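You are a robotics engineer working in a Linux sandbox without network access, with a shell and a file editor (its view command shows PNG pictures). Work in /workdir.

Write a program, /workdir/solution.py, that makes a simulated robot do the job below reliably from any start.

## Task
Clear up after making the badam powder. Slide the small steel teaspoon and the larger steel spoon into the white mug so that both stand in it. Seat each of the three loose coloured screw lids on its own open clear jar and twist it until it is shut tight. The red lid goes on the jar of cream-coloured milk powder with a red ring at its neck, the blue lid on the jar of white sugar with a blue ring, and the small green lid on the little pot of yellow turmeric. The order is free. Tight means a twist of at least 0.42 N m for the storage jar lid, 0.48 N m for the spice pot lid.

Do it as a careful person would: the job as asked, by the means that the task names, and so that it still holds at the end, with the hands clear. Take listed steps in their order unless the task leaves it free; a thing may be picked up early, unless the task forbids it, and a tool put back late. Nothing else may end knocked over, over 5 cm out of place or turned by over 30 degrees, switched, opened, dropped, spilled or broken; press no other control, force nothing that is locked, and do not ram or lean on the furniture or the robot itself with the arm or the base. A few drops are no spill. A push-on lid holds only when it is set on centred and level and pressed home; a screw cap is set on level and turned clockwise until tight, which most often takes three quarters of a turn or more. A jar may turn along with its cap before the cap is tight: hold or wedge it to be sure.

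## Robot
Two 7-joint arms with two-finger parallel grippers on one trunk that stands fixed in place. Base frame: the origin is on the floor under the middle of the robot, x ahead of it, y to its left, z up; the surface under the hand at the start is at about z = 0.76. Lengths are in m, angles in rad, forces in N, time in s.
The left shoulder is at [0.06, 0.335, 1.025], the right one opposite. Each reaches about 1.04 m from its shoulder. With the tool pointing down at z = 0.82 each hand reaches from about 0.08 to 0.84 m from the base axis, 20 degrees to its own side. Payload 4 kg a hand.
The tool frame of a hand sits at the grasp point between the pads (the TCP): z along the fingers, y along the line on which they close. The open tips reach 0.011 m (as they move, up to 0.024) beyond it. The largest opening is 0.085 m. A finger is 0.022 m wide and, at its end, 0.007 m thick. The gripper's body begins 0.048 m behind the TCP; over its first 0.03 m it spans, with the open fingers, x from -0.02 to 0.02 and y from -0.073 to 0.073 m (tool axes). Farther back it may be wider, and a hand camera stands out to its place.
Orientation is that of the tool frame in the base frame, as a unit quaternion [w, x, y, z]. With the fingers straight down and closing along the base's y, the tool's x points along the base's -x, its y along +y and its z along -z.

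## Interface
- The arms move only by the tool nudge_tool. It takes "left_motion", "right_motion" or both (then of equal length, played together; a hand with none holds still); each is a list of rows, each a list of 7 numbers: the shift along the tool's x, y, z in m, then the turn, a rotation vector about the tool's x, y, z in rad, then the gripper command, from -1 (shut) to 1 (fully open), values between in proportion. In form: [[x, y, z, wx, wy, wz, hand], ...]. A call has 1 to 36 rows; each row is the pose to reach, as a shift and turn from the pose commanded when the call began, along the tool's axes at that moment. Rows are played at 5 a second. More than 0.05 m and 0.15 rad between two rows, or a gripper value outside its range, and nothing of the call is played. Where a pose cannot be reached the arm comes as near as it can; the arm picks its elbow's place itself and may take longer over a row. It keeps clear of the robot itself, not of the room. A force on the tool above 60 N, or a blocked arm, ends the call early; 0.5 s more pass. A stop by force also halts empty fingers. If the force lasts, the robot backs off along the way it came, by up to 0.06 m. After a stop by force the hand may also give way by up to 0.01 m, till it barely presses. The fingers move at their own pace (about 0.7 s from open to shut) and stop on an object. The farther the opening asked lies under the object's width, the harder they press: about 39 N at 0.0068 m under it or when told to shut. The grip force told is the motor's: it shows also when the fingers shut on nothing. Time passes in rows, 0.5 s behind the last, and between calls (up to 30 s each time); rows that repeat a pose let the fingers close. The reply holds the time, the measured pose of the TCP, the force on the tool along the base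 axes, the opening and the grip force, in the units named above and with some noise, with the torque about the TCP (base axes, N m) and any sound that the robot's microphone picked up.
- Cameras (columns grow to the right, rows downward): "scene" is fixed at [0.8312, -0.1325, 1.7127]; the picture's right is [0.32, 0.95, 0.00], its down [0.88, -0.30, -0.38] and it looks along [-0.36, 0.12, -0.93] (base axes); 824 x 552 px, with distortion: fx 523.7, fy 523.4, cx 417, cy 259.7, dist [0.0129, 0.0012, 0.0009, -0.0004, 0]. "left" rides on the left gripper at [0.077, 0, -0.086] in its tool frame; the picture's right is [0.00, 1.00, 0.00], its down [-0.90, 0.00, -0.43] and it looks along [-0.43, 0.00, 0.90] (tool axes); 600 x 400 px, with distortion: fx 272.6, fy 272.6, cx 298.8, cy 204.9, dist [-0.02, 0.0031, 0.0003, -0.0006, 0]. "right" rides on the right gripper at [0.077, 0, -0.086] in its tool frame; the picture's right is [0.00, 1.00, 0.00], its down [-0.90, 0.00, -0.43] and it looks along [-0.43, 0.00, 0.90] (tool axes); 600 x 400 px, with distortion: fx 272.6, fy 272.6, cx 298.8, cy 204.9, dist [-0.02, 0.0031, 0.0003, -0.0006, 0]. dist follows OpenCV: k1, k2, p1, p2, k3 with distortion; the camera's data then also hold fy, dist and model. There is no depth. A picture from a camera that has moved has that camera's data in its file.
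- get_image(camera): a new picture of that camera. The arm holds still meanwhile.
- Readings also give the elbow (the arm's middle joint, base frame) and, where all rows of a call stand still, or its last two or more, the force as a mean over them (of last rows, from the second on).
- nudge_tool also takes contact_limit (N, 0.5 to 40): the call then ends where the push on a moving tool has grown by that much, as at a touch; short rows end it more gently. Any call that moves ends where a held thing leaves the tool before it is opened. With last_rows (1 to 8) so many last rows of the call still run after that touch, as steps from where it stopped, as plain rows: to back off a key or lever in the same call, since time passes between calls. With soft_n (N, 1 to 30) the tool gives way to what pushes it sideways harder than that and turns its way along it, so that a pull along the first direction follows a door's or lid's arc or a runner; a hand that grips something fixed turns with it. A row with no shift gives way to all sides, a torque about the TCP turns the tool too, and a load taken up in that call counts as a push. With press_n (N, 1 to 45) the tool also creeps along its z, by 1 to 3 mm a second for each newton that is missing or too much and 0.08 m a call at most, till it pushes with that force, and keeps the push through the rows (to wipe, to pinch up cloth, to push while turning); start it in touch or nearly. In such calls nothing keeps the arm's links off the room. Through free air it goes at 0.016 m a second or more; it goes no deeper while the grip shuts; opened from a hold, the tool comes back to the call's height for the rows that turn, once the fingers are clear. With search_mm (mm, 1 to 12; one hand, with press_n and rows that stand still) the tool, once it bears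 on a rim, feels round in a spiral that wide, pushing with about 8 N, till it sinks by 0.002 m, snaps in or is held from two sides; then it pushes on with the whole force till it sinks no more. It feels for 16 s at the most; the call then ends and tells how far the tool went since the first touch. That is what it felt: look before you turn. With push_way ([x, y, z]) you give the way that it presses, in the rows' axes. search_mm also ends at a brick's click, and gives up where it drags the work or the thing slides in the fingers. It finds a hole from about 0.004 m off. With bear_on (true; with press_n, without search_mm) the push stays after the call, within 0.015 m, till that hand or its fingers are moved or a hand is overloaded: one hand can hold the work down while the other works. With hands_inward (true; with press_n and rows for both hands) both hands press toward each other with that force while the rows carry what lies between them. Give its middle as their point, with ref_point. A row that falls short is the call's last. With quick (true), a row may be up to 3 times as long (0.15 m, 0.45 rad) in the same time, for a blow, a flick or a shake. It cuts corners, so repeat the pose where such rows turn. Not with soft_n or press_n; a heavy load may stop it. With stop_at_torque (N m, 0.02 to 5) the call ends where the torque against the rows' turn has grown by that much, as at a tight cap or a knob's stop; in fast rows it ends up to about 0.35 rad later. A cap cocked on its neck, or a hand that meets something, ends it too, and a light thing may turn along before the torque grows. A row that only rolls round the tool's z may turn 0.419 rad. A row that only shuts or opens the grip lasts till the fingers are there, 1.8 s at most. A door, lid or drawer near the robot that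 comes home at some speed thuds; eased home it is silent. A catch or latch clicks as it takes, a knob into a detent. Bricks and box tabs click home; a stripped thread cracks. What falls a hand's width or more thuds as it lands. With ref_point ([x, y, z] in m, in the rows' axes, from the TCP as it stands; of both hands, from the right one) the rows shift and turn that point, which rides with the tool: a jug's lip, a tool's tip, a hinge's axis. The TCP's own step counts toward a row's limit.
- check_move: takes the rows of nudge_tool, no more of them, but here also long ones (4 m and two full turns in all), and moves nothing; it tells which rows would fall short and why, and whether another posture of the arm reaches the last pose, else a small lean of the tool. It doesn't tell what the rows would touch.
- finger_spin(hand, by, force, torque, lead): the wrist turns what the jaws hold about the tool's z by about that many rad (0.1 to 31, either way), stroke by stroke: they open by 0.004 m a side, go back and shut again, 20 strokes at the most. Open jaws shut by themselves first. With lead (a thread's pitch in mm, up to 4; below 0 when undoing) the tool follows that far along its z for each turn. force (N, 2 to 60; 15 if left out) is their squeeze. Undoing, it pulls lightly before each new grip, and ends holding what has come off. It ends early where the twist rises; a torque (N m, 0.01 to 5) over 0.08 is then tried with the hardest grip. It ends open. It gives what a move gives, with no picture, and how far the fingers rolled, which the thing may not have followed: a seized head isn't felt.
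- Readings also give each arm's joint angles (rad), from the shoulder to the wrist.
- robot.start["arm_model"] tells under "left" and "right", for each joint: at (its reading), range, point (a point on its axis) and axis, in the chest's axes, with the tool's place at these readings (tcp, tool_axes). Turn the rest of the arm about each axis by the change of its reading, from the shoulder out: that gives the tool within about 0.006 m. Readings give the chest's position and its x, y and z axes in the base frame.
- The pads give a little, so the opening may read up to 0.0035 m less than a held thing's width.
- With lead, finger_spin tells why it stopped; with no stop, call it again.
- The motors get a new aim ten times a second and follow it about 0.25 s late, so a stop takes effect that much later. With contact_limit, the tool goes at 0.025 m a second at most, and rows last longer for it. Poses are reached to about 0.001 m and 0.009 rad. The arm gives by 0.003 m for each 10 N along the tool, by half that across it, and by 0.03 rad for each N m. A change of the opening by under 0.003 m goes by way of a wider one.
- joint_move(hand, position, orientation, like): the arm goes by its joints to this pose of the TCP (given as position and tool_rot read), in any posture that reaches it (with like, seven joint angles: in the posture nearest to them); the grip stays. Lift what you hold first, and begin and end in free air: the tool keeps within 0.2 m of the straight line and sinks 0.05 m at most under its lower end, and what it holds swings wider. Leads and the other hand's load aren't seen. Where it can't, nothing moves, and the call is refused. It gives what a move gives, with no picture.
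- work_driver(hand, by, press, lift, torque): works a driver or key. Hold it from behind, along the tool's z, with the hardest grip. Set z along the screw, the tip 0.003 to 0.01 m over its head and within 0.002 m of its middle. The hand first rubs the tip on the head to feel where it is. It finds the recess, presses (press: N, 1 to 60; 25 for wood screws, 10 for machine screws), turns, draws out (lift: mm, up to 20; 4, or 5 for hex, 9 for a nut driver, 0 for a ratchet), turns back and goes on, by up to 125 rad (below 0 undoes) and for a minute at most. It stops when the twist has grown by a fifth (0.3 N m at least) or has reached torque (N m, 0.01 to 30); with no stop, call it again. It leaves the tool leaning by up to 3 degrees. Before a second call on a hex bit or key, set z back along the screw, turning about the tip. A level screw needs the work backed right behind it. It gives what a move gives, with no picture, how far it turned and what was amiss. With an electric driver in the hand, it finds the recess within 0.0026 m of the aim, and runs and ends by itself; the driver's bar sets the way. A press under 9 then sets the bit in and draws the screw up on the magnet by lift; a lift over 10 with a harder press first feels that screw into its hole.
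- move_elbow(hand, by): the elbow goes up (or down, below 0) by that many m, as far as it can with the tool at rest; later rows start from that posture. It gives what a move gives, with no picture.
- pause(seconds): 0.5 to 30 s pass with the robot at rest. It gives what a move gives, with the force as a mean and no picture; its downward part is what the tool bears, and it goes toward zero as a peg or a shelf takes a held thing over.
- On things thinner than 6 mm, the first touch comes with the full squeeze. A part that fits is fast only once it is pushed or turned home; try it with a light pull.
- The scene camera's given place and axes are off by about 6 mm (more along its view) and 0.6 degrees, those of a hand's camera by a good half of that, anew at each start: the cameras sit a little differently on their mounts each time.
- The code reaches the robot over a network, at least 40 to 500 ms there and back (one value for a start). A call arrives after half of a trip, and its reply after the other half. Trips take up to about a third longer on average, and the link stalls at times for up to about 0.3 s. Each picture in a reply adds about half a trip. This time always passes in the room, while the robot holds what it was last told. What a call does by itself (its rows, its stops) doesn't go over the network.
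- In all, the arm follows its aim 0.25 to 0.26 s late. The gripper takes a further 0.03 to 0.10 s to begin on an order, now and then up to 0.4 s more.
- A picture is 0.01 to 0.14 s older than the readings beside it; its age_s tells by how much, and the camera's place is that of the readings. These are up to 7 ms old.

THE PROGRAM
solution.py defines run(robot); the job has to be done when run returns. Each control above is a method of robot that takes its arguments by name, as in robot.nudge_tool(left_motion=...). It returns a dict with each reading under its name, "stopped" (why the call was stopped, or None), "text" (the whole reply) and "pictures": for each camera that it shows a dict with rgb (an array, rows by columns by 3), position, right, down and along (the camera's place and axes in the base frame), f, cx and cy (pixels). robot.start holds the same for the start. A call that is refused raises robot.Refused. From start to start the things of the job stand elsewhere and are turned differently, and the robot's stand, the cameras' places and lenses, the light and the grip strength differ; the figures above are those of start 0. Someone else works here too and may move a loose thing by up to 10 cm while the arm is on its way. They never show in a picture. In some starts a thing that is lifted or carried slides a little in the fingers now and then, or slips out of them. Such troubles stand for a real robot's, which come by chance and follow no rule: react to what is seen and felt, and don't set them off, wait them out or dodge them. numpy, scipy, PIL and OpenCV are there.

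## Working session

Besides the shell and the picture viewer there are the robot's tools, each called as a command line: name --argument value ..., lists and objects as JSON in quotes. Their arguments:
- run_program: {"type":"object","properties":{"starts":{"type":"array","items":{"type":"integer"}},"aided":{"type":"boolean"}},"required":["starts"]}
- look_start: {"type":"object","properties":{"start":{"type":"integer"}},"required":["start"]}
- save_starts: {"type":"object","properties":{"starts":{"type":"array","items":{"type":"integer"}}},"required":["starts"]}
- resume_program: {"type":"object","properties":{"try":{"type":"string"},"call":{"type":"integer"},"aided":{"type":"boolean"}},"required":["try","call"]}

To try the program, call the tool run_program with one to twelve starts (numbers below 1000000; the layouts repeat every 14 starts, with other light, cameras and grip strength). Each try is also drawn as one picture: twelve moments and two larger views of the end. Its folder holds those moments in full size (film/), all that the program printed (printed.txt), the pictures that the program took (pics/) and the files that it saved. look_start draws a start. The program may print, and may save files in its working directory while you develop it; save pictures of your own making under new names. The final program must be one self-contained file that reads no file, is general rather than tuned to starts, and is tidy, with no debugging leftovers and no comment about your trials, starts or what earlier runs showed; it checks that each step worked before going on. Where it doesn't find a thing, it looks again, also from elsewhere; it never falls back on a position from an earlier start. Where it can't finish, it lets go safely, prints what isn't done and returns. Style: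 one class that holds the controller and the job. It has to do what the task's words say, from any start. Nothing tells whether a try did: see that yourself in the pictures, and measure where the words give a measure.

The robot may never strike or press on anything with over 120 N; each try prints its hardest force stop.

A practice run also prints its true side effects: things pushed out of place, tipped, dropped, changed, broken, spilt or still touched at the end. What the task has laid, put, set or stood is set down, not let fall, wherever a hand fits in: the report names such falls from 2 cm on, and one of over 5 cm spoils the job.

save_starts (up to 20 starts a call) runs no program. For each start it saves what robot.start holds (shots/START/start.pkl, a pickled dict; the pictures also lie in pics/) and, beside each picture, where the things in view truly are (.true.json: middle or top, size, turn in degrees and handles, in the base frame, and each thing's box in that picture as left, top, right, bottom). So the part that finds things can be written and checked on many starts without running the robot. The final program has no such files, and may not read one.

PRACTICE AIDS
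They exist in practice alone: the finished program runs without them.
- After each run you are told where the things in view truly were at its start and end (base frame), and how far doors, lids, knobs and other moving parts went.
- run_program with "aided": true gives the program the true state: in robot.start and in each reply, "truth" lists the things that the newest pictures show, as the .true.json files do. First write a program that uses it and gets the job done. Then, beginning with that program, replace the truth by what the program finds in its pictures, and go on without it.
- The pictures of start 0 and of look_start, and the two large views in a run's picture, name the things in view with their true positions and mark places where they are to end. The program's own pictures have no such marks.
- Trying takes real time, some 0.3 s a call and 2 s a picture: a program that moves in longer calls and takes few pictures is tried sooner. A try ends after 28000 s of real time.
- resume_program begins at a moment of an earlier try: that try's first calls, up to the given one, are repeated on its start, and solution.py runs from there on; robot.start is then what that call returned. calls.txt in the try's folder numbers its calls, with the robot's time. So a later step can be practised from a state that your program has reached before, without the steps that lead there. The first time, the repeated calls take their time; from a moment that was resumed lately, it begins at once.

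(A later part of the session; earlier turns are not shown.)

```bash
cd /workdir; ls; ls runs 2>/dev/null | tail -30; cat src/d_job.py
```

```text
__pycache__
dev
final_040.py
final_043.py
pics
runs
shots
show_truth.py
solution.py
src
src_bak1
src_bak2
src_bak3
src_bak4
src_bak5
src_bak6
src_bak7
src_flat
src_v1
start0
040_start209
040_start210
040_start211
041_start139
042_start1
042_start3
043_start1021
043_start1122
043_start1223
043_start212
043_start213
043_start314
043_start415
043_start516
043_start617
043_start718
043_start819
043_start920
044_start107009
044_start218010
044_start30002
044_start329011
044_start41003
044_start440012
044_start52004
044_start551013
044_start63005
044_start74006
044_start85007
044_start96008
    # ------------------------------------------------------------- any thing

    def still_there(self, hand, name):
        """Look at a thing from a hand; False if it lies too far off for the plan that is in hand."""
        before = self.place[name]
        self.find(hand, name)
        return not self.differ(self.place[name], before)

    def reach_for(self, name, make_plan, hover):
        """Bring an open hand to hover over a thing, planning anew whenever the thing has moved."""
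        for _ in range(5):
            plan = make_plan(name)
            if not plan:
                self.unseen.add(name)
                raise RuntimeError(f"no way was found to handle the {name}")
            self.park(OTHER[plan.hand])
            self.withdraw(plan.hand)
            self.opening[plan.hand] = FULL_OPEN
            self.travel(plan.hand, plan.q[0])
            low = shifted(plan.path[1], UP * hover)
            self.move(plan.hand, (plan.path[0] + low) / 2, rest=1)
            if self.still_there(plan.hand, name):
                self.move(plan.hand, low, step=0.03, rest=2)
                if self.still_there(plan.hand, name):
                    return plan
        raise RuntimeError(f"the {name} does not stay in place")

    def well_inside(self):
        """How far ahead the nearest lid first lay: from there on, a thing is safe from the table's near edge."""
        return min(place[0] for place in self.bare.values())

    def holds(self, hand, thinnest):
        return self.state[hand + "_opening"] > thinnest and self.state[hand + "_grasp_force"] > 5

    def carrying(self, hand):
        return hand in self.load and self.holds(hand, self.load[hand].thinnest)

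    def carry_back(self, hand):
        """Bring what a hand still carries over the place that it was taken from."""
        if self.carrying(hand):
            load, here = self.load[hand], self.pose(hand)
            with suppress(RuntimeError):
                self.move(hand, at_height(here, max(here[2], load.home[2])), step=0.02)
            if load.posture is not None:
                self.travel(hand, load.posture, load.balls)
            self.move(hand, load.home, step=0.03)

    def set_down(self, hand):
        """Lower what a hand still carries until something bears it."""
        if self.carrying(hand):
            self.move(hand, at_height(self.pose(hand), TABLE), contact_limit=4)

    def release(self, hand):
        self.load.pop(hand, None)
        if self.state[hand + "_grasp_force"] > 2 or self.opening[hand] == SHUT:
            self.set_grip(hand, min(FULL_OPEN, self.state[hand + "_opening"] + 0.02))

    # ------------------------------------------------------------------ lids

    @staticmethod
    def lid_on_tool(jar, pitch):
        """Where the middle of a lid's top lies, in tool axes, when it is gripped at a pitch."""
        grip = pinch_pose(np.array([0.008 * np.sin(pitch), 0.0, 0.0015]), 0.0, pitch, 2 * jar.lid_radius)
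        return (UP * LID_HEIGHT - grip[:3]) @ attitude(0.0, pitch)

    def seat_point(self, colour):
        """The middle of a lid's top when it sits on its jar."""
        return np.r_[self.place[colour + " jar"], TABLE + JARS[colour].rim + SEATED]

    def plan_capping(self, hand, colour, pitches, holding=False):
        """How a hand fetches a lid, shows its jar to the camera, seats the lid and turns one stroke.

        A far jar takes a leaning hand and shorter strokes.
        """
        jar, seat = JARS[colour], self.seat_point(colour)
        fetching = not holding and colour not in self.capped
        options = []
        for pitch, sweep, middle in itertools.product(pitches, (2.7, 1.8, 1.3), (0.0, -0.5, 0.5)):
            on_tool = self.lid_on_tool(jar, pitch)
            yaw = self.heading(hand, seat) + middle + sweep / 2
            view = pose_for(np.r_[(seat - 0.074 * level(yaw))[:2], TABLE + CARRY], yaw, pitch, on_tool)
            stroke = [pose_for(seat, yaw - sweep * share, pitch, on_tool) for share in (0, 0.5, 1)]
            if colour in self.capped:
                lead = [shifted(stroke[0], UP * 0.11)]
            else:
                lead = [view, pose_for(seat + UP * 0.02, yaw, pitch + jar.tilt, on_tool)]
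            for pick_turn in (0.0, -0.6, 0.6, -1.2, 1.2, -1.9, -2.6) if fetching else (0.0,):
                fetch = []
                if fetching:
                    lid = np.r_[self.place[colour + " lid"], TABLE + LID_HEIGHT]
                    grip = pose_for(lid, yaw + pick_turn, pitch, on_tool)
                    fetch = [at_height(grip, TRANSIT), grip, at_height(grip, view[2])]
                options.append(Record(cost=4 * pitch + 0.5 * (2.7 - sweep) + 0.4 * abs(middle) + 0.15 * abs(pick_turn),
                                      path=fetch + lead + stroke + [shifted(stroke[-1], UP * 0.02)],
                                      view=view, yaw=yaw, pitch=pitch, sweep=sweep))
        plan = self.plan(hand, options, hand_shape(jar.opening), [colour + " lid", colour + " jar"], holding)
        if plan:
            plan.hold = self.plan_hold(colour, plan)
        return plan if plan and plan.hold else None

    def plan_hold(self, colour, capping):
        """How the free hand comes in from the side and pinches the jar under the capping hand."""
        jar, hand = JARS[colour], OTHER[capping.hand]
        axis = np.r_[self.place[colour + " jar"], TABLE + jar.hold_height]
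        options = []
        swings = (0, -0.08, 0.08, -0.16, 0.16, -0.26, 0.26, -0.4, 0.4, -0.6, 0.6)
        for swing, steep, lane, far in itertools.product(swings, (0.0, 0.25), (0.0, -0.035, 0.035), (0.2, 0.15)):
            yaw, pitch = self.heading(hand, axis) + swing, jar.hold_pitch
            legs = [(far, lane, TRANSIT - axis[2], 0.95 - steep), (0.115, lane, 0.075, 1.15 - steep),
                    (0.075, 0.6 * lane, 0.012, pitch - 0.1 - steep / 2), (0.045, 0.0, 0.0, pitch),
                    (jar.hold_short, 0.0, 0.0, pitch)]
            path = [np.r_[axis - short * level(yaw) + side * level(yaw + np.pi / 2) + rise * UP, yaw, lean]
                    for short, side, rise, lean in legs]
            options.append(Record(cost=1.5 * abs(swing) + steep + 10 * abs(lane) - 8 * (far - 0.2), path=path))
        stroke = capping.q[capping.marks[-4]:capping.marks[-2] + 1]
        capper = self.balls(capping.hand, stroke, hand_shape(2 * jar.lid_radius))
        return self.plan(hand, options, hand_shape(jar.opening), [colour + " jar", colour + " lid"], other=capper)

    def plan_lid(self, name):
        """The better hand's plan for a lid, with an upright hand if either can do it so."""
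        colour = name.split()[0]
        for pitches in ((0.0,), (0.1, 0.2), (0.3, 0.4, 0.5)):
            plans = [plan for plan in (self.plan_capping(hand, colour, pitches) for hand in OTHER) if plan]
            if plans:
                return min(plans, key=lambda plan: plan.cost + plan.hold.cost)
        return None

    def grip_lid(self, hand, name, yaw, pitch):
        """From just above, lower the fingers round a lid on the table or on its jar and shut them."""
        jar = JARS[name.split()[0]]
        self.opening[hand] = jar.opening
        for _ in range(5):
            top = np.r_[self.place[name], TABLE + self.circle(name).height]
            grip = pose_for(top, yaw, pitch, self.lid_on_tool(jar, pitch))
            self.settle(hand, shifted(grip, UP * 0.02))
            self.move(hand, grip, contact_limit=3)
            if self.measured(hand)[0][2] < grip[2] + 0.004:
                self.set_grip(hand, SHUT)
                if self.holds(hand, 2 * jar.lid_radius - 0.006):
                    return
                self.set_grip(hand, jar.opening)
            self.move(hand, shifted(grip, UP * 0.04), step=0.015, rest=2)
            if not self.still_there(hand, name):
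                break
        raise RuntimeError(f"the fingers did not get hold of the {name.split()[0]} lid")

    def lift_lid(self, hand, colour, height):
        """Raise a gripped lid straight up, till the tool is at a height."""
        here = self.pose(hand)
        self.load[hand] = Record(home=at_height(here, height), posture=None,
                                 thinnest=2 * JARS[colour].lid_radius - 0.008)
        self.place.pop(colour + " lid", None)
        self.capped.discard(colour)
        self.move(hand, shifted(here, UP * 0.01), self.load[hand].home, step=0.025)

    def plan_turning_over(self, hand, name):
        """How a hand takes an upturned lid leaning far back, and leans far ahead to stand it past its balance."""
        jar, lid = JARS[name.split()[0]], np.r_[self.place[name], TABLE + LID_HEIGHT / 2]
        middle = self.lid_on_tool(jar, TAKE_UPTURNED) - (UP * LID_HEIGHT / 2) @ attitude(0.0, TAKE_UPTURNED)
        tipped = jar.tip_over - TAKE_UPTURNED
        height = jar.lid_radius * np.sin(tipped) - LID_HEIGHT / 2 * np.cos(tipped)
        options = []
        for first, last, ahead, aside in itertools.product((-2.6, -2.1, -1.6, 1.6, 2.1, 2.6), (0, -0.5, 0.5, -1, 1),
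                                                           (0, 0.08), (0, -0.08, 0.08, -0.16, 0.16)):
            spot = np.array([self.well_inside() + ahead, lid[1] + aside, TABLE + height])
            grip = pose_for(lid, self.heading(hand, lid) + first, TAKE_UPTURNED, middle)
            edge = pose_for(spot, self.heading(hand, spot) + last, jar.tip_over, middle)
            upright = at_height((grip + edge) / 2, TABLE + CARRY)
            options.append(Record(cost=5 * np.linalg.norm(spot - lid) + 0.5 * abs(last) - 0.5 * (abs(first) - 2.6),
                                  path=[at_height(grip, TRANSIT), grip, shifted(grip, UP * 0.08), upright,
                                        shifted(edge, UP * 0.08), edge,
                                        shifted(edge, UP * 0.02 - 0.07 * level(edge[3]))]))
        return self.plan(hand, options, hand_shape(jar.opening, [(*middle, jar.lid_radius)]), [name])

    def turn_over(self, colour):
        """Tip a lid that lies upside down back onto its skirt."""
        name = colour + " lid"
        for hand in OTHER:
            self.park(hand)
        plan = cheapest(self.plan_turning_over(hand, name) for hand in OTHER)
        if not plan:
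            raise RuntimeError(f"no way was found to turn the {name} over")
        hand, (_, grip, lifted, upright, above, edge, away) = plan.hand, plan.path
        self.opening[hand] = JARS[colour].opening
        self.travel(hand, plan.q[0])
        self.grip_lid(hand, name, *grip[3:])
        self.lift_lid(hand, colour, lifted[2])
        self.move(hand, upright, above, shifted(edge, UP * 0.02), step=0.025)
        self.move(hand, shifted(edge, -UP * 0.006), contact_limit=2)
        self.release(hand)
        self.move(hand, away, step=0.008)

    def find_jar(self, colour, plan):
        """With the lid in hand, measure where its jar stands. Returns the plan, renewed if the jar has moved."""
        hand, name = plan.hand, colour + " jar"
        for _ in range(4):
            self.move(hand, plan.view, step=0.03, rest=3)
            if not self.carrying(hand):
                raise RuntimeError(f"the {colour} lid has left the fingers")
            if self.still_there(hand, name):
                return plan
            plan = self.plan_capping(hand, colour, (plan.pitch,), holding=True)
            if not plan:
                break
        raise RuntimeError(f"the {name} has moved out of this hand's reach")

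    def hook_lid(self, colour, plan):
        """Hook the low side of the tilted lid's skirt behind the neck, level the lid and lower it till it touches.

        The skirt draws the jar under the lid's middle on the way.
        """
        hand, jar, ahead = plan.hand, JARS[colour], level(plan.yaw)
        on_tool, pitch = self.find_held_lid(hand, colour, plan.pitch)
        skirt = jar.lid_radius - 0.003
        hook = on_tool - np.array([skirt, 0.0, LID_HEIGHT]) @ attitude(0.0, pitch)
        edge = np.r_[self.place[colour + " jar"], TABLE + jar.rim - 0.0035] - skirt * ahead
        behind = pose_for(edge - 0.005 * ahead, plan.yaw, pitch + jar.tilt, hook)
        flat = pose_for(edge + 0.0035 * ahead, plan.yaw, pitch, hook)
        self.settle(hand, shifted(behind, UP * 0.014))
        self.move(hand, behind, shifted(behind, 0.0085 * ahead), flat, step=0.0025, turn=0.03, rest=1)
        self.load[hand].home = flat
        self.move(hand, shifted(flat, -UP * 0.015), contact_limit=3)
        self.capped.add(colour)

    def seated(self, colour, plan):
        """Press the lid down on its jar; True if it comes to rest as low as the neck lets it go."""
        hand = plan.hand
        self.move(hand, self.pose(hand), rest=4, **self.pressing(hand, 6))
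        on_tool, _ = self.find_held_lid(hand, colour, plan.pitch)
        position, axes = self.measured(hand)
        top = position + axes @ on_tool
        if not -0.01 < top[2] - self.seat_point(colour)[2] < 0.0035:
            return False
        self.place[colour + " jar"] = top[:2]
        self.load.pop(hand, None)
        return True

    def seat_lid(self, colour, plan):
        """Set the gripped lid level on its jar's neck, unless it sits there. Returns the plan that it came to use."""
        if colour in self.capped and self.seated(colour, plan):
            return plan
        for _ in range(3):
            self.lift_lid(plan.hand, colour, plan.view[2])
            plan = self.find_jar(colour, plan)
            self.hook_lid(colour, plan)
            if self.seated(colour, plan):
                return plan
        raise RuntimeError(f"the {colour} lid does not seat on its jar")

    def pressing(self, hand, force):
        """Arguments of a move that keeps a push straight down."""
        return dict(press_n=force, push_way=(-UP @ self.aim[hand][1]).tolist())

    def hold_jar(self, colour, plan):
        """Pinch the jar with the free hand; if it is too wide for that, set the open fingertips against it."""
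        jar = JARS[colour]
        plan.hold = self.plan_hold(colour, plan) or plan.hold
        hand, path = plan.hold.hand, plan.hold.path
        self.opening[hand] = jar.opening
        self.travel(hand, plan.hold.q[0])
        self.way_in[hand] = path
        self.move(hand, *path[:3], step=0.03)
        self.settle(hand, path[3])
        self.move(hand, path[4], contact_limit=3)
< truncated lines 316-446 >
...= [(*(on_tool - UP * depth @ attitude(0.0, pitch)), jar.radius) for depth in (0.03, jar.rim - 0.04)]
            plan = cheapest(self.plan(hand, options, hand_shape(jar.opening, body), [name]) for hand in OTHER)
            if plan:
                return plan
        return None

    def shift_jar(self, colour, goal):
        """Move a shut jar, just clear of the table and without turning it."""
        name = colour + " jar"
        plan = self.reach_for(name, lambda name: self.plan_shift(name, goal), hover=0.045)
        self.grip_lid(plan.hand, name, *plan.path[1][3:])
        start = self.pose(plan.hand)
        end = shifted(start, np.r_[goal - self.place[name], 0.0])
        self.move(plan.hand, shifted(start, UP * 0.006), shifted(end, UP * 0.006), step=0.01, rest=2)
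        self.move(plan.hand, shifted(end, -UP * 0.002), contact_limit=6)
        self.place[name] = goal
        self.release(plan.hand)
        self.move(plan.hand, shifted(end, UP * 0.04), step=0.015, rest=2)

    # ---------------------------------------------------------------- spoons

    def spoon_grip(self, name, hold):
        """The pose that pinches a spoon's handle on the table.

        A hold says how far along from the handle's end, with how much lean, and how far askew:
        at 0 the camera is on the side of the handle's end, at half a turn on the side of the bowl.
        """
        x, y, yaw = self.place[name]
        point = np.array([x, y, TABLE]) + (hold.along - SPOONS[name].length / 2) * level(yaw)
        return pinch_pose(point, yaw + np.pi + hold.askew, hold.lean, hold.opening)

    @staticmethod
    def spoon_on_tool(name, hold):
        """Balls in tool axes that cover a held spoon, from its tip over its middle to its handle's end."""
        spoon, way = SPOONS[name], np.sign(np.cos(hold.askew))
        line = np.array([[way * (hold.along - spoon.length * share), 0, 0.011] for share in (1, 0.8, 0.5, 0.25, 0)])
        line = (line - pinch_pose(np.zeros(3), 0.0, hold.lean, SPOON_OPENING)[:3]) @ attitude(0.0, hold.lean)
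        return np.c_[line, [0.008, spoon.width / 2, 0.01, 0.008, 0.008]]

    def plan_pinch(self, hand, name, alongs, width, leans, askews):
        """The best hold on a part of a spoon for which a hand has room; alongs come in the order of preference."""
        options = []
        for (rank, along), lean, askew in itertools.product(enumerate(alongs), leans, askews):
            hold = Record(cost=0.4 * rank + 3 * abs(np.sin(askew)), along=along, lean=lean, askew=askew,
                          width=width, opening=width + 0.023 + 0.019 * abs(np.tan(askew)))
            grip = self.spoon_grip(name, hold)
            hold.path = [at_height(grip, TRANSIT + 0.02), grip]
            options.append(hold)
        return self.plan(hand, options, hand_shape(max(hold.opening for hold in options)), [name])

    def standing_path(self, name, tip, yaw, pitch):
        """Poses that show the mug to the camera and bring a spoon's tip over its mouth and to its floor."""
        middle, side = np.r_[self.place["mug"], TABLE], SPOONS[name].side * level(yaw + np.pi / 2)
        points = [middle + side / 2 + UP * CARRY, middle + side / 2 + UP * (MUG.rim + 0.015),
                  middle + side - 0.014 * level(yaw) + UP * MUG.floor]
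        view = at_height(np.r_[middle - 0.16 * level(yaw), yaw, 0.8], pose_for(points[0], yaw, 0.8, tip)[2] + 0.01)
        return [view] + [pose_for(point, yaw, pitch, tip) for point in points]

    def plan_standing(self, name, hold):
        balls, options = self.spoon_on_tool(name, hold), []
        for swing, slant in itertools.product((0, -0.25, 0.25, -0.5, 0.5, -0.8, 0.8), (0.3, 0.18, 0.42)):
            yaw, pitch = self.heading(hold.hand, self.place["mug"]) + swing, np.pi / 2 - slant
            path = self.standing_path(name, balls[0, :3], yaw, pitch)
            path.append(shifted(path[-1], -0.04 * attitude(yaw, pitch)[:, 2]))
            options.append(Record(cost=abs(swing) + 3 * abs(slant - 0.3), path=path, tip=balls[0, :3]))
        return self.plan(hold.hand, options, hand_shape(0.02, balls), ["mug"])

    def plan_spoon(self, name):
        """An upright hold near the handle's end, by either hand, with which a spoon can be stood in the mug."""
        spoon = SPOONS[name]
        holds = [self.plan_pinch(hand, name, spoon.grips, spoon.handle, [0.0], (0.0, -0.15, 0.15)) for hand in OTHER]
        pairs = [(hold, self.plan_standing(name, hold)) for hold in holds if hold]
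        costs = [(hold.cost + standing.cost, hold) for hold, standing in pairs if standing]
        return min(costs, key=lambda pair: pair[0])[1] if costs else None

    def plan_any_hold(self, name):
        """The most upright hold not yet tried, anywhere on a spoon; best square on and near its middle."""
        spoon = SPOONS[name]
        handle, bowl = spoon.length * np.array([0.53, 0.43, 0.63, 0.33, 0.23, 0.13, 0.07]), [0.84 * spoon.length]
        kinds = ((handle, spoon.handle, (0.0, 0.3)), (bowl, spoon.width, (0.0, 0.3)),
                 (handle, spoon.handle, (0.6,)), (handle, spoon.handle, (0.9,)))
        for lean, (part, width, offs) in itertools.product(np.linspace(0, 1, 6), kinds):
            alongs = [along for along in part if (name, along, lean) not in self.tried]
            askews = {turn + side * off for turn in (0.0, np.pi) for side in (-1, 1) for off in offs}
            hold = alongs and cheapest(self.plan_pinch(hand, name, alongs, width, {lean, -lean}, askews)
                                       for hand in OTHER)
            if hold:
                return hold
        return None

    def take_spoon(self, name, make_plan):
        """Feel the fingertips down onto the table on both sides of a spoon, ease them shut and lift it."""
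        hold = self.reach_for(name, make_plan, hover=0.11)
        hand, grip = hold.hand, self.spoon_grip(name, hold)
        self.tried.add((name, hold.along, abs(hold.lean)))
        self.set_grip(hand, hold.opening)
        self.settle(hand, shifted(grip, UP * 0.02))
        self.move(hand, shifted(grip, -UP * 0.008), contact_limit=2)
        if self.measured(hand)[0][2] > grip[2] + 0.003:
            raise RuntimeError(f"the fingers did not get down beside the {name}")
        growth = (fingertip(hold.width) - fingertip(hold.opening)) * np.cos(hold.lean)
        if growth > 0.002:
            self.move(hand, shifted(self.pose(hand), UP * (growth - 0.001)))
        for spare in (0.008, 0.003, -0.001, -0.005):
            with suppress(RuntimeError):  # a first light touch may be reported as a lost hold
                self.set_grip(hand, hold.width + spare)
        self.set_grip(hand, SHUT)
        self.load[hand] = Record(home=at_height(grip, hold.path[0][2]), posture=None, thinnest=0.0015,
                                 balls=self.spoon_on_tool(name, hold), origin=self.place.pop(name))
        self.lift_spoon(hand, name)
        return hold

    def lift_spoon(self, hand, name):
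        """Raise a pinched spoon, and where there is room take it in from the table's near edge on the way."""
        load = self.load[hand]
        self.move(hand, shifted(self.pose(hand), UP * 0.015), step=0.006)
        if not self.carrying(hand):
            raise RuntimeError(f"the fingers missed the {name}")
        load.width = self.state[hand + "_opening"]
        inward = level(0.0) * max(0.0, self.well_inside() - load.origin[0])
        options = [Record(cost=-share, path=[shifted(load.home, share * inward)]) for share in (1.0, 0.5)]
        way = self.plan(hand, options, hand_shape(load.width, load.balls), from_here=True, least=0.008)
        self.move(hand, way.path[0] if way else load.home, step=0.03)
        load.posture = self.joints(hand)

    def keeps_spoon(self, hand, name):
        """Whether a spoon still lies in the fingers as it was lifted.

        One that has rolled onto its edge may hang down, so it is straightened on the table and lifted again.
        """
        if not self.carrying(hand):
            raise RuntimeError(f"the {name} has left the fingers")
        if self.holds(hand, self.load[hand].width - 0.003):
            return True
        self.carry_back(hand)
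        self.set_down(hand)
        self.lift_spoon(hand, name)
        return False

    def lay_aside(self, name):
        """Take a spoon out of a tight spot and lay it crosswise on the free table between the lids' places."""
        hold = self.take_spoon(name, self.plan_any_hold)
        hand, load, options = hold.hand, self.load[hold.hand], []
        spots = {tuple(spot) for a in self.bare.values() for b in self.bare.values() for spot in np.linspace(a, b, 7)}
        for spot, yaw in itertools.product(spots, (-np.pi / 2, np.pi / 2)):
            pose = pose_for(np.r_[spot, TABLE + 0.011], yaw, hold.lean, load.balls[2, :3])
            options.append(Record(cost=3 * np.linalg.norm((pose - load.home)[:2]),
                                  path=[at_height(pose, load.home[2]), pose]))
        way = self.plan(hand, options, hand_shape(FULL_OPEN, load.balls + [0, 0, 0, 0.035]))
        if not way:
            raise RuntimeError(f"there is no free place for the {name}")
        self.travel(hand, way.q[0], load.balls)
        load.home, load.posture = way.path[0], None
        self.move(hand, shifted(way.path[1], UP * 0.05), step=0.03)
        self.set_down(hand)
        self.release(hand)
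        self.move(hand, load.home, step=0.03)
        tip, _, middle = (way.path[1][:3] + load.balls[:3, :3] @ attitude(*way.path[1][3:]).T)[:, :2]
        self.place[name] = np.r_[middle, np.arctan2(*(tip - middle)[::-1])]

    def make_room(self, name):
        """Set the shut jar that is nearest to a hemmed-in spoon aside, to where its lid lay."""
        jars = {colour: self.place[colour + " jar"] for colour in JARS if colour in self.done}
        distances = {colour: np.linalg.norm(place - self.place[name][:2]) for colour, place in jars.items()
                     if self.differ(place, self.bare[colour + " lid"])}
        colour = min(distances, key=distances.get, default=None)
        if not colour or distances[colour] > 0.25:
            self.unseen.add(name)
            raise RuntimeError(f"no way was found to handle the {name}")
        self.homes.setdefault(colour, jars[colour])
        self.shift_jar(colour, self.bare[colour + " lid"])
        self.let_go()

    def slide_in(self, name, hold):
        """Carry the held spoon to the mug, lower it until its tip is felt to stand on the floor, and let go."""
        hand = hold.hand
        for _ in range(5):
            standing = self.plan_standing(name, hold)
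            if not standing:
                raise RuntimeError("this hand cannot reach into the mug")
            self.keeps_spoon(hand, name)
            self.travel(hand, standing.q[0], self.load[hand].balls)
            if not (self.keeps_spoon(hand, name) and self.still_there(hand, "mug")):
                continue
            view, above, rim, floor = self.standing_path(name, standing.tip, *standing.path[-1][3:])
            self.move(hand, above, shifted(rim, UP * 0.01), step=0.03, rest=1)
            touched = self.move(hand, rim, floor, shifted(floor, -UP * 0.015), contact_limit=2)
            if touched and self.measured(hand)[0][2] < floor[2] + 0.025:
                break
            self.move(hand, rim, above, view, step=0.02)
            if not touched:
                raise RuntimeError(f"the {name} is held too short to reach the mug's floor")
        else:
            raise RuntimeError(f"the {name} does not go into the mug")
        del self.load[hand]
        self.done.add(name)
        self.set_grip(hand, SPOON_OPENING)
        self.move(hand, self.pose(hand), rest=2)
        self.withdraw(hand, ["mug"])

    def stand_spoon(self, name):
        """Put a spoon into the mug. However it got there, it is in if it darkens a part of the mug's mouth."""
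        before = self.mug_mouth()
        if not self.plan_spoon(name):
            if not self.plan_any_hold(name):
                self.make_room(name)
            self.lay_aside(name)
        hold = self.take_spoon(name, self.plan_spoon)
        try:
            self.slide_in(name, hold)
        finally:
            self.let_go()
            after = self.mug_mouth()
            if before and after and not self.differ(before.place, after.place):
                darkened = np.mean(after.shade < 0.85 * before.shade) > 0.015
                (self.done.add if darkened else self.done.discard)(name)

    # --------------------------------------------------------- the whole job

    def let_go(self):
        """Put down or release whatever the hands hold, and bring them clear, the one at a jar's side first."""
        hands = sorted(OTHER, key=lambda hand: -abs(self.pose(hand)[4]))
        for step, hand in itertools.product((self.carry_back, self.set_down, self.release, self.park), hands):
            try:
                step(hand)
            except RuntimeError as trouble:
                print(f"While clearing the hands: {trouble}.")

    def set_aside(self):
        """The colours of the jars that have made room and are not yet back."""
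        return [colour for colour, home in self.homes.items() if self.differ(self.place[colour + " jar"], home)]

    def attempt(self, job):
        if len(self.calibrated) < len(OTHER):
            self.calibrate()
        needed = (job + " jar", job + " lid") if job in JARS else (job, "mug")
        lost = [name for name in needed if name in self.things() and name not in self.place]
        if lost:
            raise RuntimeError(f"the {lost[0]} is nowhere to be seen")
        if job in SPOONS:
            self.stand_spoon(job)
        elif job not in self.done:
            self.close_jar(job)
        else:
            self.shift_jar(job, self.homes[job])

    def work(self):
        """Take the jobs in turn, with a fresh look before each and at the end; jars set aside go back last."""
        tries = dict.fromkeys(JOBS, 0)
        self.let_go()
        for _ in range(TRIES * len(JOBS)):
            try:
                self.survey()
                pending = ([job for job in JOBS if job not in self.done and tries[job] < TRIES]
                           or [colour for colour in self.set_aside() if tries[colour] < TRIES])
                if not pending:
                    break
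                job = min(pending, key=lambda job: tries[job] // 3)
                tries[job] += 1
                self.attempt(job)
            except RuntimeError as trouble:
                print(f"Setback: {trouble}.")
            self.let_go()
        for job in JOBS:
            if job not in self.done:
                print(f"Not done: the {job} " + ("lid is not tight." if job in JARS else "is not in the mug."))
        for colour in self.set_aside():
            print(f"Not done: the {colour} jar is not back in its place.")


def run(robot):
    ClearUp(robot).work()
```

```bash
cd /workdir; cat src/a_head.py src/b_motion.py
```

```text
"""Stand two spoons in a mug and screw three lids tight on their jars.

A tool pose is five numbers: x, y, z, yaw, pitch. The fingers always close
along a level line. At pitch 0 they point down, with the camera on the side
that yaw names; a growing pitch swings them toward that side, camera on top.
"""
import itertools
from contextlib import suppress
from types import SimpleNamespace as Record

import cv2
import numpy as np
from scipy import ndimage
from scipy.optimize import least_squares
from scipy.spatial.distance import cdist
from scipy.spatial.transform import Rotation

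TABLE = 0.76          # height of the table top
TRANSIT = 0.99        # lowest tool height for moves by the joints
CARRY = 0.163         # height of a carried lid's top above the table
FULL_OPEN = 0.085
SHUT = 0.0
GIVE = 0.0012         # how far two hands give, together, for each newton between them
UP = np.array([0.0, 0.0, 1.0])
AROUND = np.array([(np.cos(angle), np.sin(angle), 0.0) for angle in np.arange(120) * np.pi / 60])
OTHER = {"left": "right", "right": "left"}
CAMERAS = ("scene", "left", "right")

# Sizes of the things; heights are above the table.
LID_HEIGHT = 0.015
SEATED = 0.0068       # top of a lid above the rim, seated but not yet turned
TAKE_UPTURNED = -0.8  # pitch at which a lid that lies upside down is gripped; it is let go at its jar's tip_over
STORAGE_JAR = Record(radius=0.045, rim=0.123, ring=0.107, ring_radius=0.039, lid_radius=0.0405,
                     opening=FULL_OPEN, tilt=0.22, hold_height=0.082, hold_pitch=1.47, hold_short=0.014,
                     wedged=True, tip_over=1.34, tight=0.42)
SPICE_POT = Record(radius=0.028, rim=0.088, ring=0.072, ring_radius=0.0238, lid_radius=0.025,
                   opening=0.068, tilt=0.3, hold_height=0.045, hold_pitch=1.42, hold_short=0.010,
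                   wedged=False, tip_over=1.25, tight=0.48)
JARS = {"red": STORAGE_JAR, "blue": STORAGE_JAR, "green": SPICE_POT}
MUG = Record(radius=0.039, rim=0.095, floor=0.007, handle_reach=0.078, handle_top=0.088)
SPOONS = {"teaspoon": Record(length=0.14, width=0.029, handle=0.009, grips=(0.02, 0.016), side=-0.012),
          "spoon": Record(length=0.189, width=0.039, handle=0.0115, grips=(0.045, 0.035, 0.055), side=0.009)}
SPOON_OPENING = 0.032
JOBS = ("red", "blue", "teaspoon", "spoon", "green")
TRIES = 10            # for each job
WORKSPACE = Record(middle=np.array([0.68, 0.05]), reach=0.45)
NEARBY = 0.13         # how far round its last place a thing is looked for first
MOVED = 0.012         # a thing found this far from where it was planned for needs a new plan


def wrap(angle):
    return (angle + np.pi) % (2 * np.pi) - np.pi


def level(yaw):
    """Level unit vector toward yaw."""
    return np.array([np.cos(yaw), np.sin(yaw), 0.0])


def attitude(yaw, pitch):
    """Tool axes as the columns of a matrix; takes arrays too."""
    cy, sy, cp, sp = np.cos(yaw), np.sin(yaw), np.cos(pitch), np.sin(pitch)
    x = np.stack([cy * cp, sy * cp, sp], -1)
    y = np.stack([sy, -cy, 0 * cy], -1)
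    z = np.stack([cy * sp, sy * sp, -cp], -1)
    return np.stack([x, y, z], -1)


def pose_for(point, yaw, pitch, on_tool=(0.0, 0.0, 0.0)):
    """The pose that brings a point given in tool axes to a point in the room."""
    return np.r_[point - attitude(yaw, pitch) @ on_tool, yaw, pitch]


def shifted(pose, by):
    return pose + np.r_[by, 0.0, 0.0]


def at_height(pose, z):
    return shifted(pose, UP * (z - pose[2]))


def cheapest(plans):
    return min(filter(None, plans), key=lambda plan: plan.cost, default=None)


def fingertip(opening):
    """How far the fingertips reach beyond the tool's point at an opening."""
    return 0.024 - 0.013 * (opening / FULL_OPEN) ** 2.3


def pinch_pose(point, yaw, pitch, opening):
    """The pose with the lowest edge of the fingertips at the height of a point."""
    return pose_for(point + UP * 0.011 * abs(np.sin(pitch)), yaw, pitch, (0, 0, fingertip(opening)))


def hand_shape(opening, load=()):
    """The hand and its load as balls in tool axes: x, y, z, radius, and 1 if it is meant to touch."""
    half, tip, shut = opening / 2, fingertip(opening), 1 - opening / FULL_OPEN
    joint = np.array([half + 0.026, tip - 0.051])
    knuckle = np.array([0.063 - 0.008 * shut ** 2, -0.087 + 0.024 * shut])
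    finger = [(0.0075, half + 0.0035, tip - 0.0035, 0.0035, 1), (0.005, half + 0.008, tip - 0.028, 0.008, 1),
              (0.009, *joint, 0.009, 0), (0.008, *(joint + knuckle) / 2, 0.01, 0), (0.008, *knuckle, 0.011, 0)]
    fingers = [(x * a, y * b, *rest) for x, y, *rest in finger for a in (-1, 1) for b in (-1, 1)]
    body = [(0, 0, -0.088, 0.036), (0, 0, -0.12, 0.039), (0, 0, -0.155, 0.039), (0, 0, -0.19, 0.04),
            (0, 0, -0.23, 0.042), (0, 0, -0.27, 0.05), (0, 0, -0.31, 0.055)]
    plug = [(-0.04, y, z, 0.014) for y in (-0.006, 0.006) for z in (-0.096, -0.111)]
    camera = [(0.084, 0, -0.1, 0.021), (0.055, 0, -0.108, 0.02)]
    camera += [(0.062, y, -0.155, 0.024) for y in (-0.027, 0, 0.027)]
    return np.array(fingers + [(*ball, 0) for ball in body + plug + camera] + [(*ball, 1) for ball in load])


class ClearUp:
    """The controller and the job. A step that fails raises RuntimeError."""

    def __init__(self, robot):
        self.robot = robot
        self.state = robot.start
        self.arms = {hand: self.read_arm(hand) for hand in OTHER}
        self.opening = dict.fromkeys(OTHER, FULL_OPEN)
        self.aim = {hand: self.measured(hand) for hand in OTHER}
        self.mount = {camera: np.zeros(6) for camera in CAMERAS}
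        self.cast = {camera: colour_cast(robot.start["pictures"][camera]["rgb"]) for camera in CAMERAS}
        self.calibrated = {}  # the lid on which each hand's camera was calibrated
        self.place = {}      # x, y of each known thing, and for a spoon the yaw toward its bowl
        self.bare = {}       # where each lid was first seen: table that is known to be there
        self.unseen = set()  # things that were not found at their places
        self.empty = {name: [] for name in SPOONS}  # places at which a close look has found no spoon
        self.tried = set()   # the holds that have been tried on the spoons
        self.homes = {}      # where each jar stood that has been set aside
        self.load = {}       # what each hand carries, and where it came from
        self.way_in = {}     # the poses by which a hand came to a jar's side
        self.capped = set()  # colours whose lid sits on its jar, tight or not
        self.done = set()

    # ------------------------------------------------------------ kinematics

    def read_arm(self, hand):
        model = self.robot.start["arm_model"][hand]
        chest = np.array(self.robot.start["chest position"])
        axis = np.array(model["axis"])
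        axis /= np.linalg.norm(axis, axis=1, keepdims=True)
        limits = np.array(model["range"]) + [0.1, -0.1]
        limits[3, 0] = 0.3
        return Record(at=np.array(model["at"]), low=limits[:, 0], high=limits[:, 1], axis=axis,
                      cross=np.cross(np.eye(3), axis[:, None]), point=np.array(model["point"]) + chest,
                      tcp=np.array(model["tcp"]) + chest, axes=np.array(model["tool_axes"]).T)

    def chain(self, hand, q):
        """Tool position and axes, and each joint's point and axis, for arrays of joint angles."""
        arm = self.arms[hand]
        turn, shift = np.broadcast_to(np.eye(3), q.shape[:-1] + (3, 3)), 0.0
        points, spins = [], []
        for i, cross in enumerate(arm.cross):
            points.append(turn @ arm.point[i] + shift)
            spins.append(turn @ arm.axis[i])
            angle = (q[..., i] - arm.at[i])[..., None, None]
            turn = turn @ (np.eye(3) + np.sin(angle) * cross + (1 - np.cos(angle)) * (cross @ cross))
            shift = points[-1] - turn @ arm.point[i]
        return turn @ arm.tcp + shift, turn @ arm.axes, np.stack(points, -2), np.stack(spins, -2)

    def solve(self, hand, q, poses, steps):
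        """Least joint motion from each q to each pose, and whether it gets there."""
        arm = self.arms[hand]
        goal, low, high = attitude(poses[:, 3], poses[:, 4]), np.minimum(arm.low, q), np.maximum(arm.high, q)
        for _ in range(steps):
            tcp, axes, points, spins = self.chain(hand, q)
            error = np.c_[poses[:, :3] - tcp, 0.15 * np.cross(axes, goal, axis=1).sum(2)]
            reached = (np.linalg.norm(error, axis=1) < 5e-4) & ((axes * goal).sum((1, 2)) > 2)
            jacobian = np.concatenate([np.cross(spins, tcp[:, None] - points), 0.3 * spins], 2)
            for _ in range(2):
                square = jacobian.transpose(0, 2, 1) @ jacobian + 2e-5 * np.eye(6)
                change = (jacobian @ np.linalg.solve(square, error[..., None]))[..., 0]
                jacobian[((q <= low) & (change < 0)) | ((q >= high) & (change > 0))] = 0
            change /= np.maximum(1, np.abs(change).max(1, keepdims=True) / 0.3)
            q = np.clip(q + change, low, high)
        return q, reached

    def heading(self, hand, point):
        """Direction from a hand's shoulder to a point."""
        away = np.asarray(point)[..., :2] - self.arms[hand].point[1, :2]
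        return np.arctan2(away[..., 1], away[..., 0])

    def posture(self, hand, poses, swivel):
        """Joint angles for poses, with the elbow up and swung out by about swivel."""
        arm = self.arms[hand]
        sign = arm.axis[0, 2]
        heading = self.heading(hand, poses[:, :3] - 0.3 * attitude(poses[:, 3], poses[:, 4])[..., 2])
        roll = wrap(poses[:, 3] - heading)
        q = np.tile([0.0, 0.6, 0.0, 1.5, 0.0, 1.04, 0.0], (len(poses), 1))
        q[:, 0], q[:, 2] = sign * heading + 0.6 * swivel, -swivel
        q[:, 5] -= poses[:, 4] * np.cos(roll)
        q[:, 6] = sign * roll
        return self.solve(hand, np.clip(q, arm.low, arm.high), poses, 25)

    # -------------------------------------------------------------- planning

    def obstacles(self, touch=()):
        """The known things as upright cylinders: x, y, radius, height, and 1 if they may be touched."""
        found = [(0.0, 0.0, 0.045, 1.0, 0)]  # the robot's own mast
        for name, place in self.place.items():
            colour, _, kind = name.rpartition(" ")
            if kind == "lid":
                parts = [(place, JARS[colour].lid_radius, LID_HEIGHT)]
            elif kind == "jar":
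                parts = [(place, JARS[colour].radius, JARS[colour].rim + SEATED)]
            elif kind == "mug":
                parts = [(place, MUG.radius, MUG.rim)]
                found.append((*place, MUG.handle_reach, MUG.handle_top, 1))
                if "mug" not in touch:
                    parts += [(place, 0.4 * SPOONS[spoon].length, 0.92 * SPOONS[spoon].length)
                              for spoon in SPOONS if spoon in self.done]
            else:
                half = level(place[2])[:2] * (SPOONS[name].length / 2 - 0.01)
                parts = [(place[:2] + half * s, 0.018 if s > 0.5 else 0.009, 0.015) for s in np.linspace(-1, 1, 9)]
            found += [(*middle, radius, height, name in touch) for middle, radius, height in parts]
        return np.array(found)

    def balls(self, hand, q, shape):
        """The balls that cover a hand and its arm at each row of q, as hand_shape lists them."""
        tcp, axes, points, _ = self.chain(hand, q)
        share = np.linspace(0, 1, 6)[:, None]
        links = [points[:, None, a] * (1 - share) + points[:, None, b] * share for a, b in ((1, 3), (3, 5))]
        on_hand = tcp[:, None] + shape[:, :3] @ axes.transpose(0, 2, 1)
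        sizes = np.r_[shape[:, 3:], np.tile([0.056, 0], (12, 1))]
        return np.c_[np.concatenate([on_hand] + links, 1).reshape(-1, 3), np.tile(sizes, (len(q), 1))]

    def other_arm(self, hand):
        other = OTHER[hand]
        return self.balls(other, self.joints(other)[None], hand_shape(self.opening[other]))

    def clearance(self, hand, q, shape, things, other):
        """Least gap, over the rows of q, to the things and the other arm's balls; to the table only if it is tight."""
        balls = self.balls(hand, q, shape)
        radii, touches = balls[:, 3:4], balls[:, 4:]
        beside = cdist(balls[:, :2], things[:, :2]) - things[:, 2]
        above = balls[:, 2:3] - TABLE - things[:, 3]
        gap = np.where((beside > 0) & (above > 0), np.hypot(beside, above), np.maximum(beside, above))
        table = (balls[:, 2:3] - radii - TABLE + touches).min()
        return min(table if table < 0.003 else 1.0, (gap - radii + touches * things[:, 4]).min(),
                   (cdist(balls[:, :3], other[:, :3]) - radii - other[:, 3]).min())

    def plan(self, hand, options, shape, touch=(), from_here=False, other=None, least=0.003):
        """The cheapest option whose path the arm can follow without touching anything, or None.

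        An option has a cost and a path of poses. It comes back with the joint angles along it.
        """
        swivels = (0.0,) if from_here else (0.0, -0.5, 0.5)
        options = [Record(**vars(option), swivel=swivel, hand=hand) for option in options for swivel in swivels]
        paths = np.array([option.path for option in options])
        if from_here:
            q, able = np.tile(self.joints(hand), (len(paths), 1)), np.ones(len(paths), bool)
            here = np.tile(self.pose(hand, paths[0, 0, 3]), (len(paths), 1, 1))
            paths = np.concatenate([here, paths], 1)
        else:
            q, able = self.posture(hand, paths[:, 0], np.array([option.swivel for option in options]))
        track, marks = [q], [0]
        for start, end in zip(paths.transpose(1, 0, 2), paths.transpose(1, 0, 2)[1:]):
            steps = int(np.ceil((np.abs(end - start) / [0.04, 0.04, 0.03, 0.3, 0.2]).max())) or 1
            for i in range(1, steps + 1):
                q = q.copy()
                if able.any():
                    q[able], able[able] = self.solve(hand, q[able], (start + (end - start) * i / steps)[able], 5)
                track.append(q)
            marks.append(len(track) - 1)
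        track = np.stack(track, 1)
        things, other, best = self.obstacles(touch), self.other_arm(hand) if other is None else other, None
        for i in sorted(np.flatnonzero(able), key=lambda i: options[i].cost):
            option = options[i]
            if best and option.cost >= best.cost:
                break
            option.q, option.marks = track[i], marks
            option.gap = self.clearance(hand, track[i, int(from_here):], shape, things, other)
            room = np.minimum(track[i] - self.arms[hand].low, self.arms[hand].high - track[i]).min()
            option.cost += 120 * max(0.0, 0.018 - option.gap) + 3 * max(0.0, 0.25 - room) + 0.2 * abs(option.swivel)
            if option.gap >= least and (not best or option.cost < best.cost):
                best = option
        return best

    # ---------------------------------------------------------------- moving

    def joints(self, hand):
        return np.array(self.state[hand + "_joint angles"])

    def measured(self, hand):
        w, x, y, z = self.state[hand + "_tool_rot"]
        return np.array(self.state[hand + "_position"]), Rotation.from_quat([x, y, z, w]).as_matrix()

    def pose(self, hand, near_yaw=0.0):
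        """The pose that a hand is aimed at, with its yaw within half a turn of near_yaw."""
        position, axes = self.aim[hand]
        yaw = near_yaw + wrap(np.arctan2(axes[0, 1], -axes[1, 1]) - near_yaw)
        return np.r_[position, yaw, np.arctan2(axes[2, 0], -axes[2, 2])]

    def command(self, name, **arguments):
        try:
            self.state = getattr(self.robot, name)(**arguments)
        except self.robot.Refused as refusal:
            raise RuntimeError(f"{name} was refused: {refusal}") from None
        return self.state["stopped"]

    def move(self, hand, *path, step=0.04, turn=0.13, rest=0, **feel):
        """Go through poses in straight lines. Returns True if a stop asked for in feel ended it."""
        poses = [self.pose(hand, path[0][3])]
        for goal in path:
            span = goal - poses[-1]
            count = int(np.ceil(max(np.linalg.norm(span[:3]) / step, np.linalg.norm(span[3:]) / turn))) or 1
            poses += [goal - span * (count - i) / count for i in range(1, count + 1)]
        poses = poses[1:] + [poses[-1]] * rest
        grip = 2 * self.opening[hand] / FULL_OPEN - 1
        for first in range(0, len(poses), 36):
            origin, axes = self.aim[hand]
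            rows = []
            for pose in poses[first:first + 36]:
                self.aim[hand] = pose[:3], attitude(*pose[3:])
                turned = Rotation.from_matrix(axes.T @ self.aim[hand][1]).as_rotvec()
                rows.append(np.r_[(pose[:3] - origin) @ axes, turned, grip].tolist())
            try:
                stopped = self.command("nudge_tool", **{hand + "_motion": rows}, **feel)
            except RuntimeError:
                self.aim[hand] = origin, axes
                raise
            position, axes = self.measured(hand)
            astray = (np.linalg.norm(position - self.aim[hand][0]) > 0.025
                      or np.trace(axes.T @ self.aim[hand][1]) < 2.97)
            if stopped or astray or "press_n" in feel:
                self.aim[hand] = position, axes
            if stopped and "asked" in stopped:
                return True
            if stopped or astray:
                raise RuntimeError(f"the {hand} hand stopped short: {stopped}")
        return False

    def settle(self, hand, pose):
        """Go to a pose in free air, and take out any offset that earlier touches have left."""
        for _ in range(3):
            self.move(hand, pose, step=0.025, rest=2)
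            if np.linalg.norm(self.measured(hand)[0] - pose[:3]) < 0.0017:
                break
            self.aim[hand] = self.measured(hand)

    def set_grip(self, hand, opening):
        """Open or shut the fingers; returns the opening that they come to."""
        self.opening[hand] = opening
        self.move(hand, self.pose(hand))
        return self.state[hand + "_opening"]

    def free_routes(self, hand, goal, load):
        """The ways to a posture, straight or by a raised one, that keep well clear of everything."""
        start = self.joints(hand)
        shape, things, other = hand_shape(self.opening[hand], load), self.obstacles(), self.other_arm(hand)
        routes = [[goal]] + [[start + (goal - start) * share - np.eye(7)[1] * lift, goal]
                             for lift in (0.2, 0.45) for share in (0.5, 0.15, 0.85)]
        gaps = [self.clearance(hand, np.concatenate([np.linspace(a, b, 16)[1:] for a, b in
                                                     zip([start] + route, route)]), shape, things, other)
                for route in routes]
        return [route for route, gap in zip(routes, gaps) if gap >= np.clip(max(gaps) - 0.003, 0.003, 0.03)]

    def swing(self, hand, q):
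        """Go by the joints to a posture; False if the robot finds no way there."""
        position, axes = self.chain(hand, q)[:2]
        x, y, z, w = Rotation.from_matrix(axes).as_quat().tolist()
        try:
            stopped = self.command("joint_move", hand=hand, position=position.tolist(),
                                   orientation=[w, x, y, z], like=q.tolist())
        except RuntimeError:
            return False
        self.aim[hand] = self.measured(hand)
        if stopped:
            raise RuntimeError(f"the {hand} arm stopped on its way: {stopped}")
        return True

    def travel(self, hand, goal, load=()):
        """Go through free air to the posture goal, over whatever stands between."""
        for refused in range(7):
            if np.abs(goal - self.joints(hand)).max() < 0.05:
                return
            routes = self.free_routes(hand, goal, load)
            if routes and all(self.swing(hand, q) for q in routes[refused % len(routes)]):
                return
        raise RuntimeError(f"there is no free way for the {hand} arm")

    def withdraw(self, hand, touch=()):
        """Bring a hand up to the transit height, by the way it came or else backing out along its fingers."""
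        here, way = self.pose(hand), self.way_in.pop(hand, None)
        if here[2] > TRANSIT - 0.01:
            return
        if way:
            depth = np.linalg.norm((here - way[-1])[:3])
            self.move(hand, *[pose for pose in way[-2::-1] if np.linalg.norm((pose - way[-1])[:3]) > depth], way[0],
                      step=0.025)
            return
        inward = -level(self.heading(hand, here))
        options = []
        for back, pull, steepen in itertools.product((0.04, 0.025, 0.06, 0), (0, 0.04, 0.08, 0.14), (0, 0.3, 0.6)):
            out = shifted(here, -back * attitude(*here[3:])[:, 2])
            top = at_height(shifted(out, pull * inward), max(TRANSIT, out[2]))
            top[4] -= steepen * np.clip(here[4], -1, 1)
            half = (out + top) / 2
            half[4] = (out[4] + 2 * top[4]) / 3
            options.append(Record(cost=10 * abs(back - 0.04) + 4 * pull + steepen / 2, path=[out, half, top]))
        way = self.plan(hand, options, hand_shape(self.opening[hand]), touch, from_here=True, least=-1) or options[0]
        self.move(hand, way.path[0], step=0.02)
        self.move(hand, *way.path[1:])

    def park_posture(self, hand):
        """Beside the robot, out of the other arm's way and of the scene camera's view."""
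        shoulder = self.arms[hand].point[1]
        pose = np.array([[shoulder[0] + 0.25, shoulder[1] * 1.35, 1.06, 0.0, 0.25]])
        return self.posture(hand, pose, np.zeros(1))[0][0]

    def park(self, hand):
        self.withdraw(hand)
        self.travel(hand, self.park_posture(hand))
```

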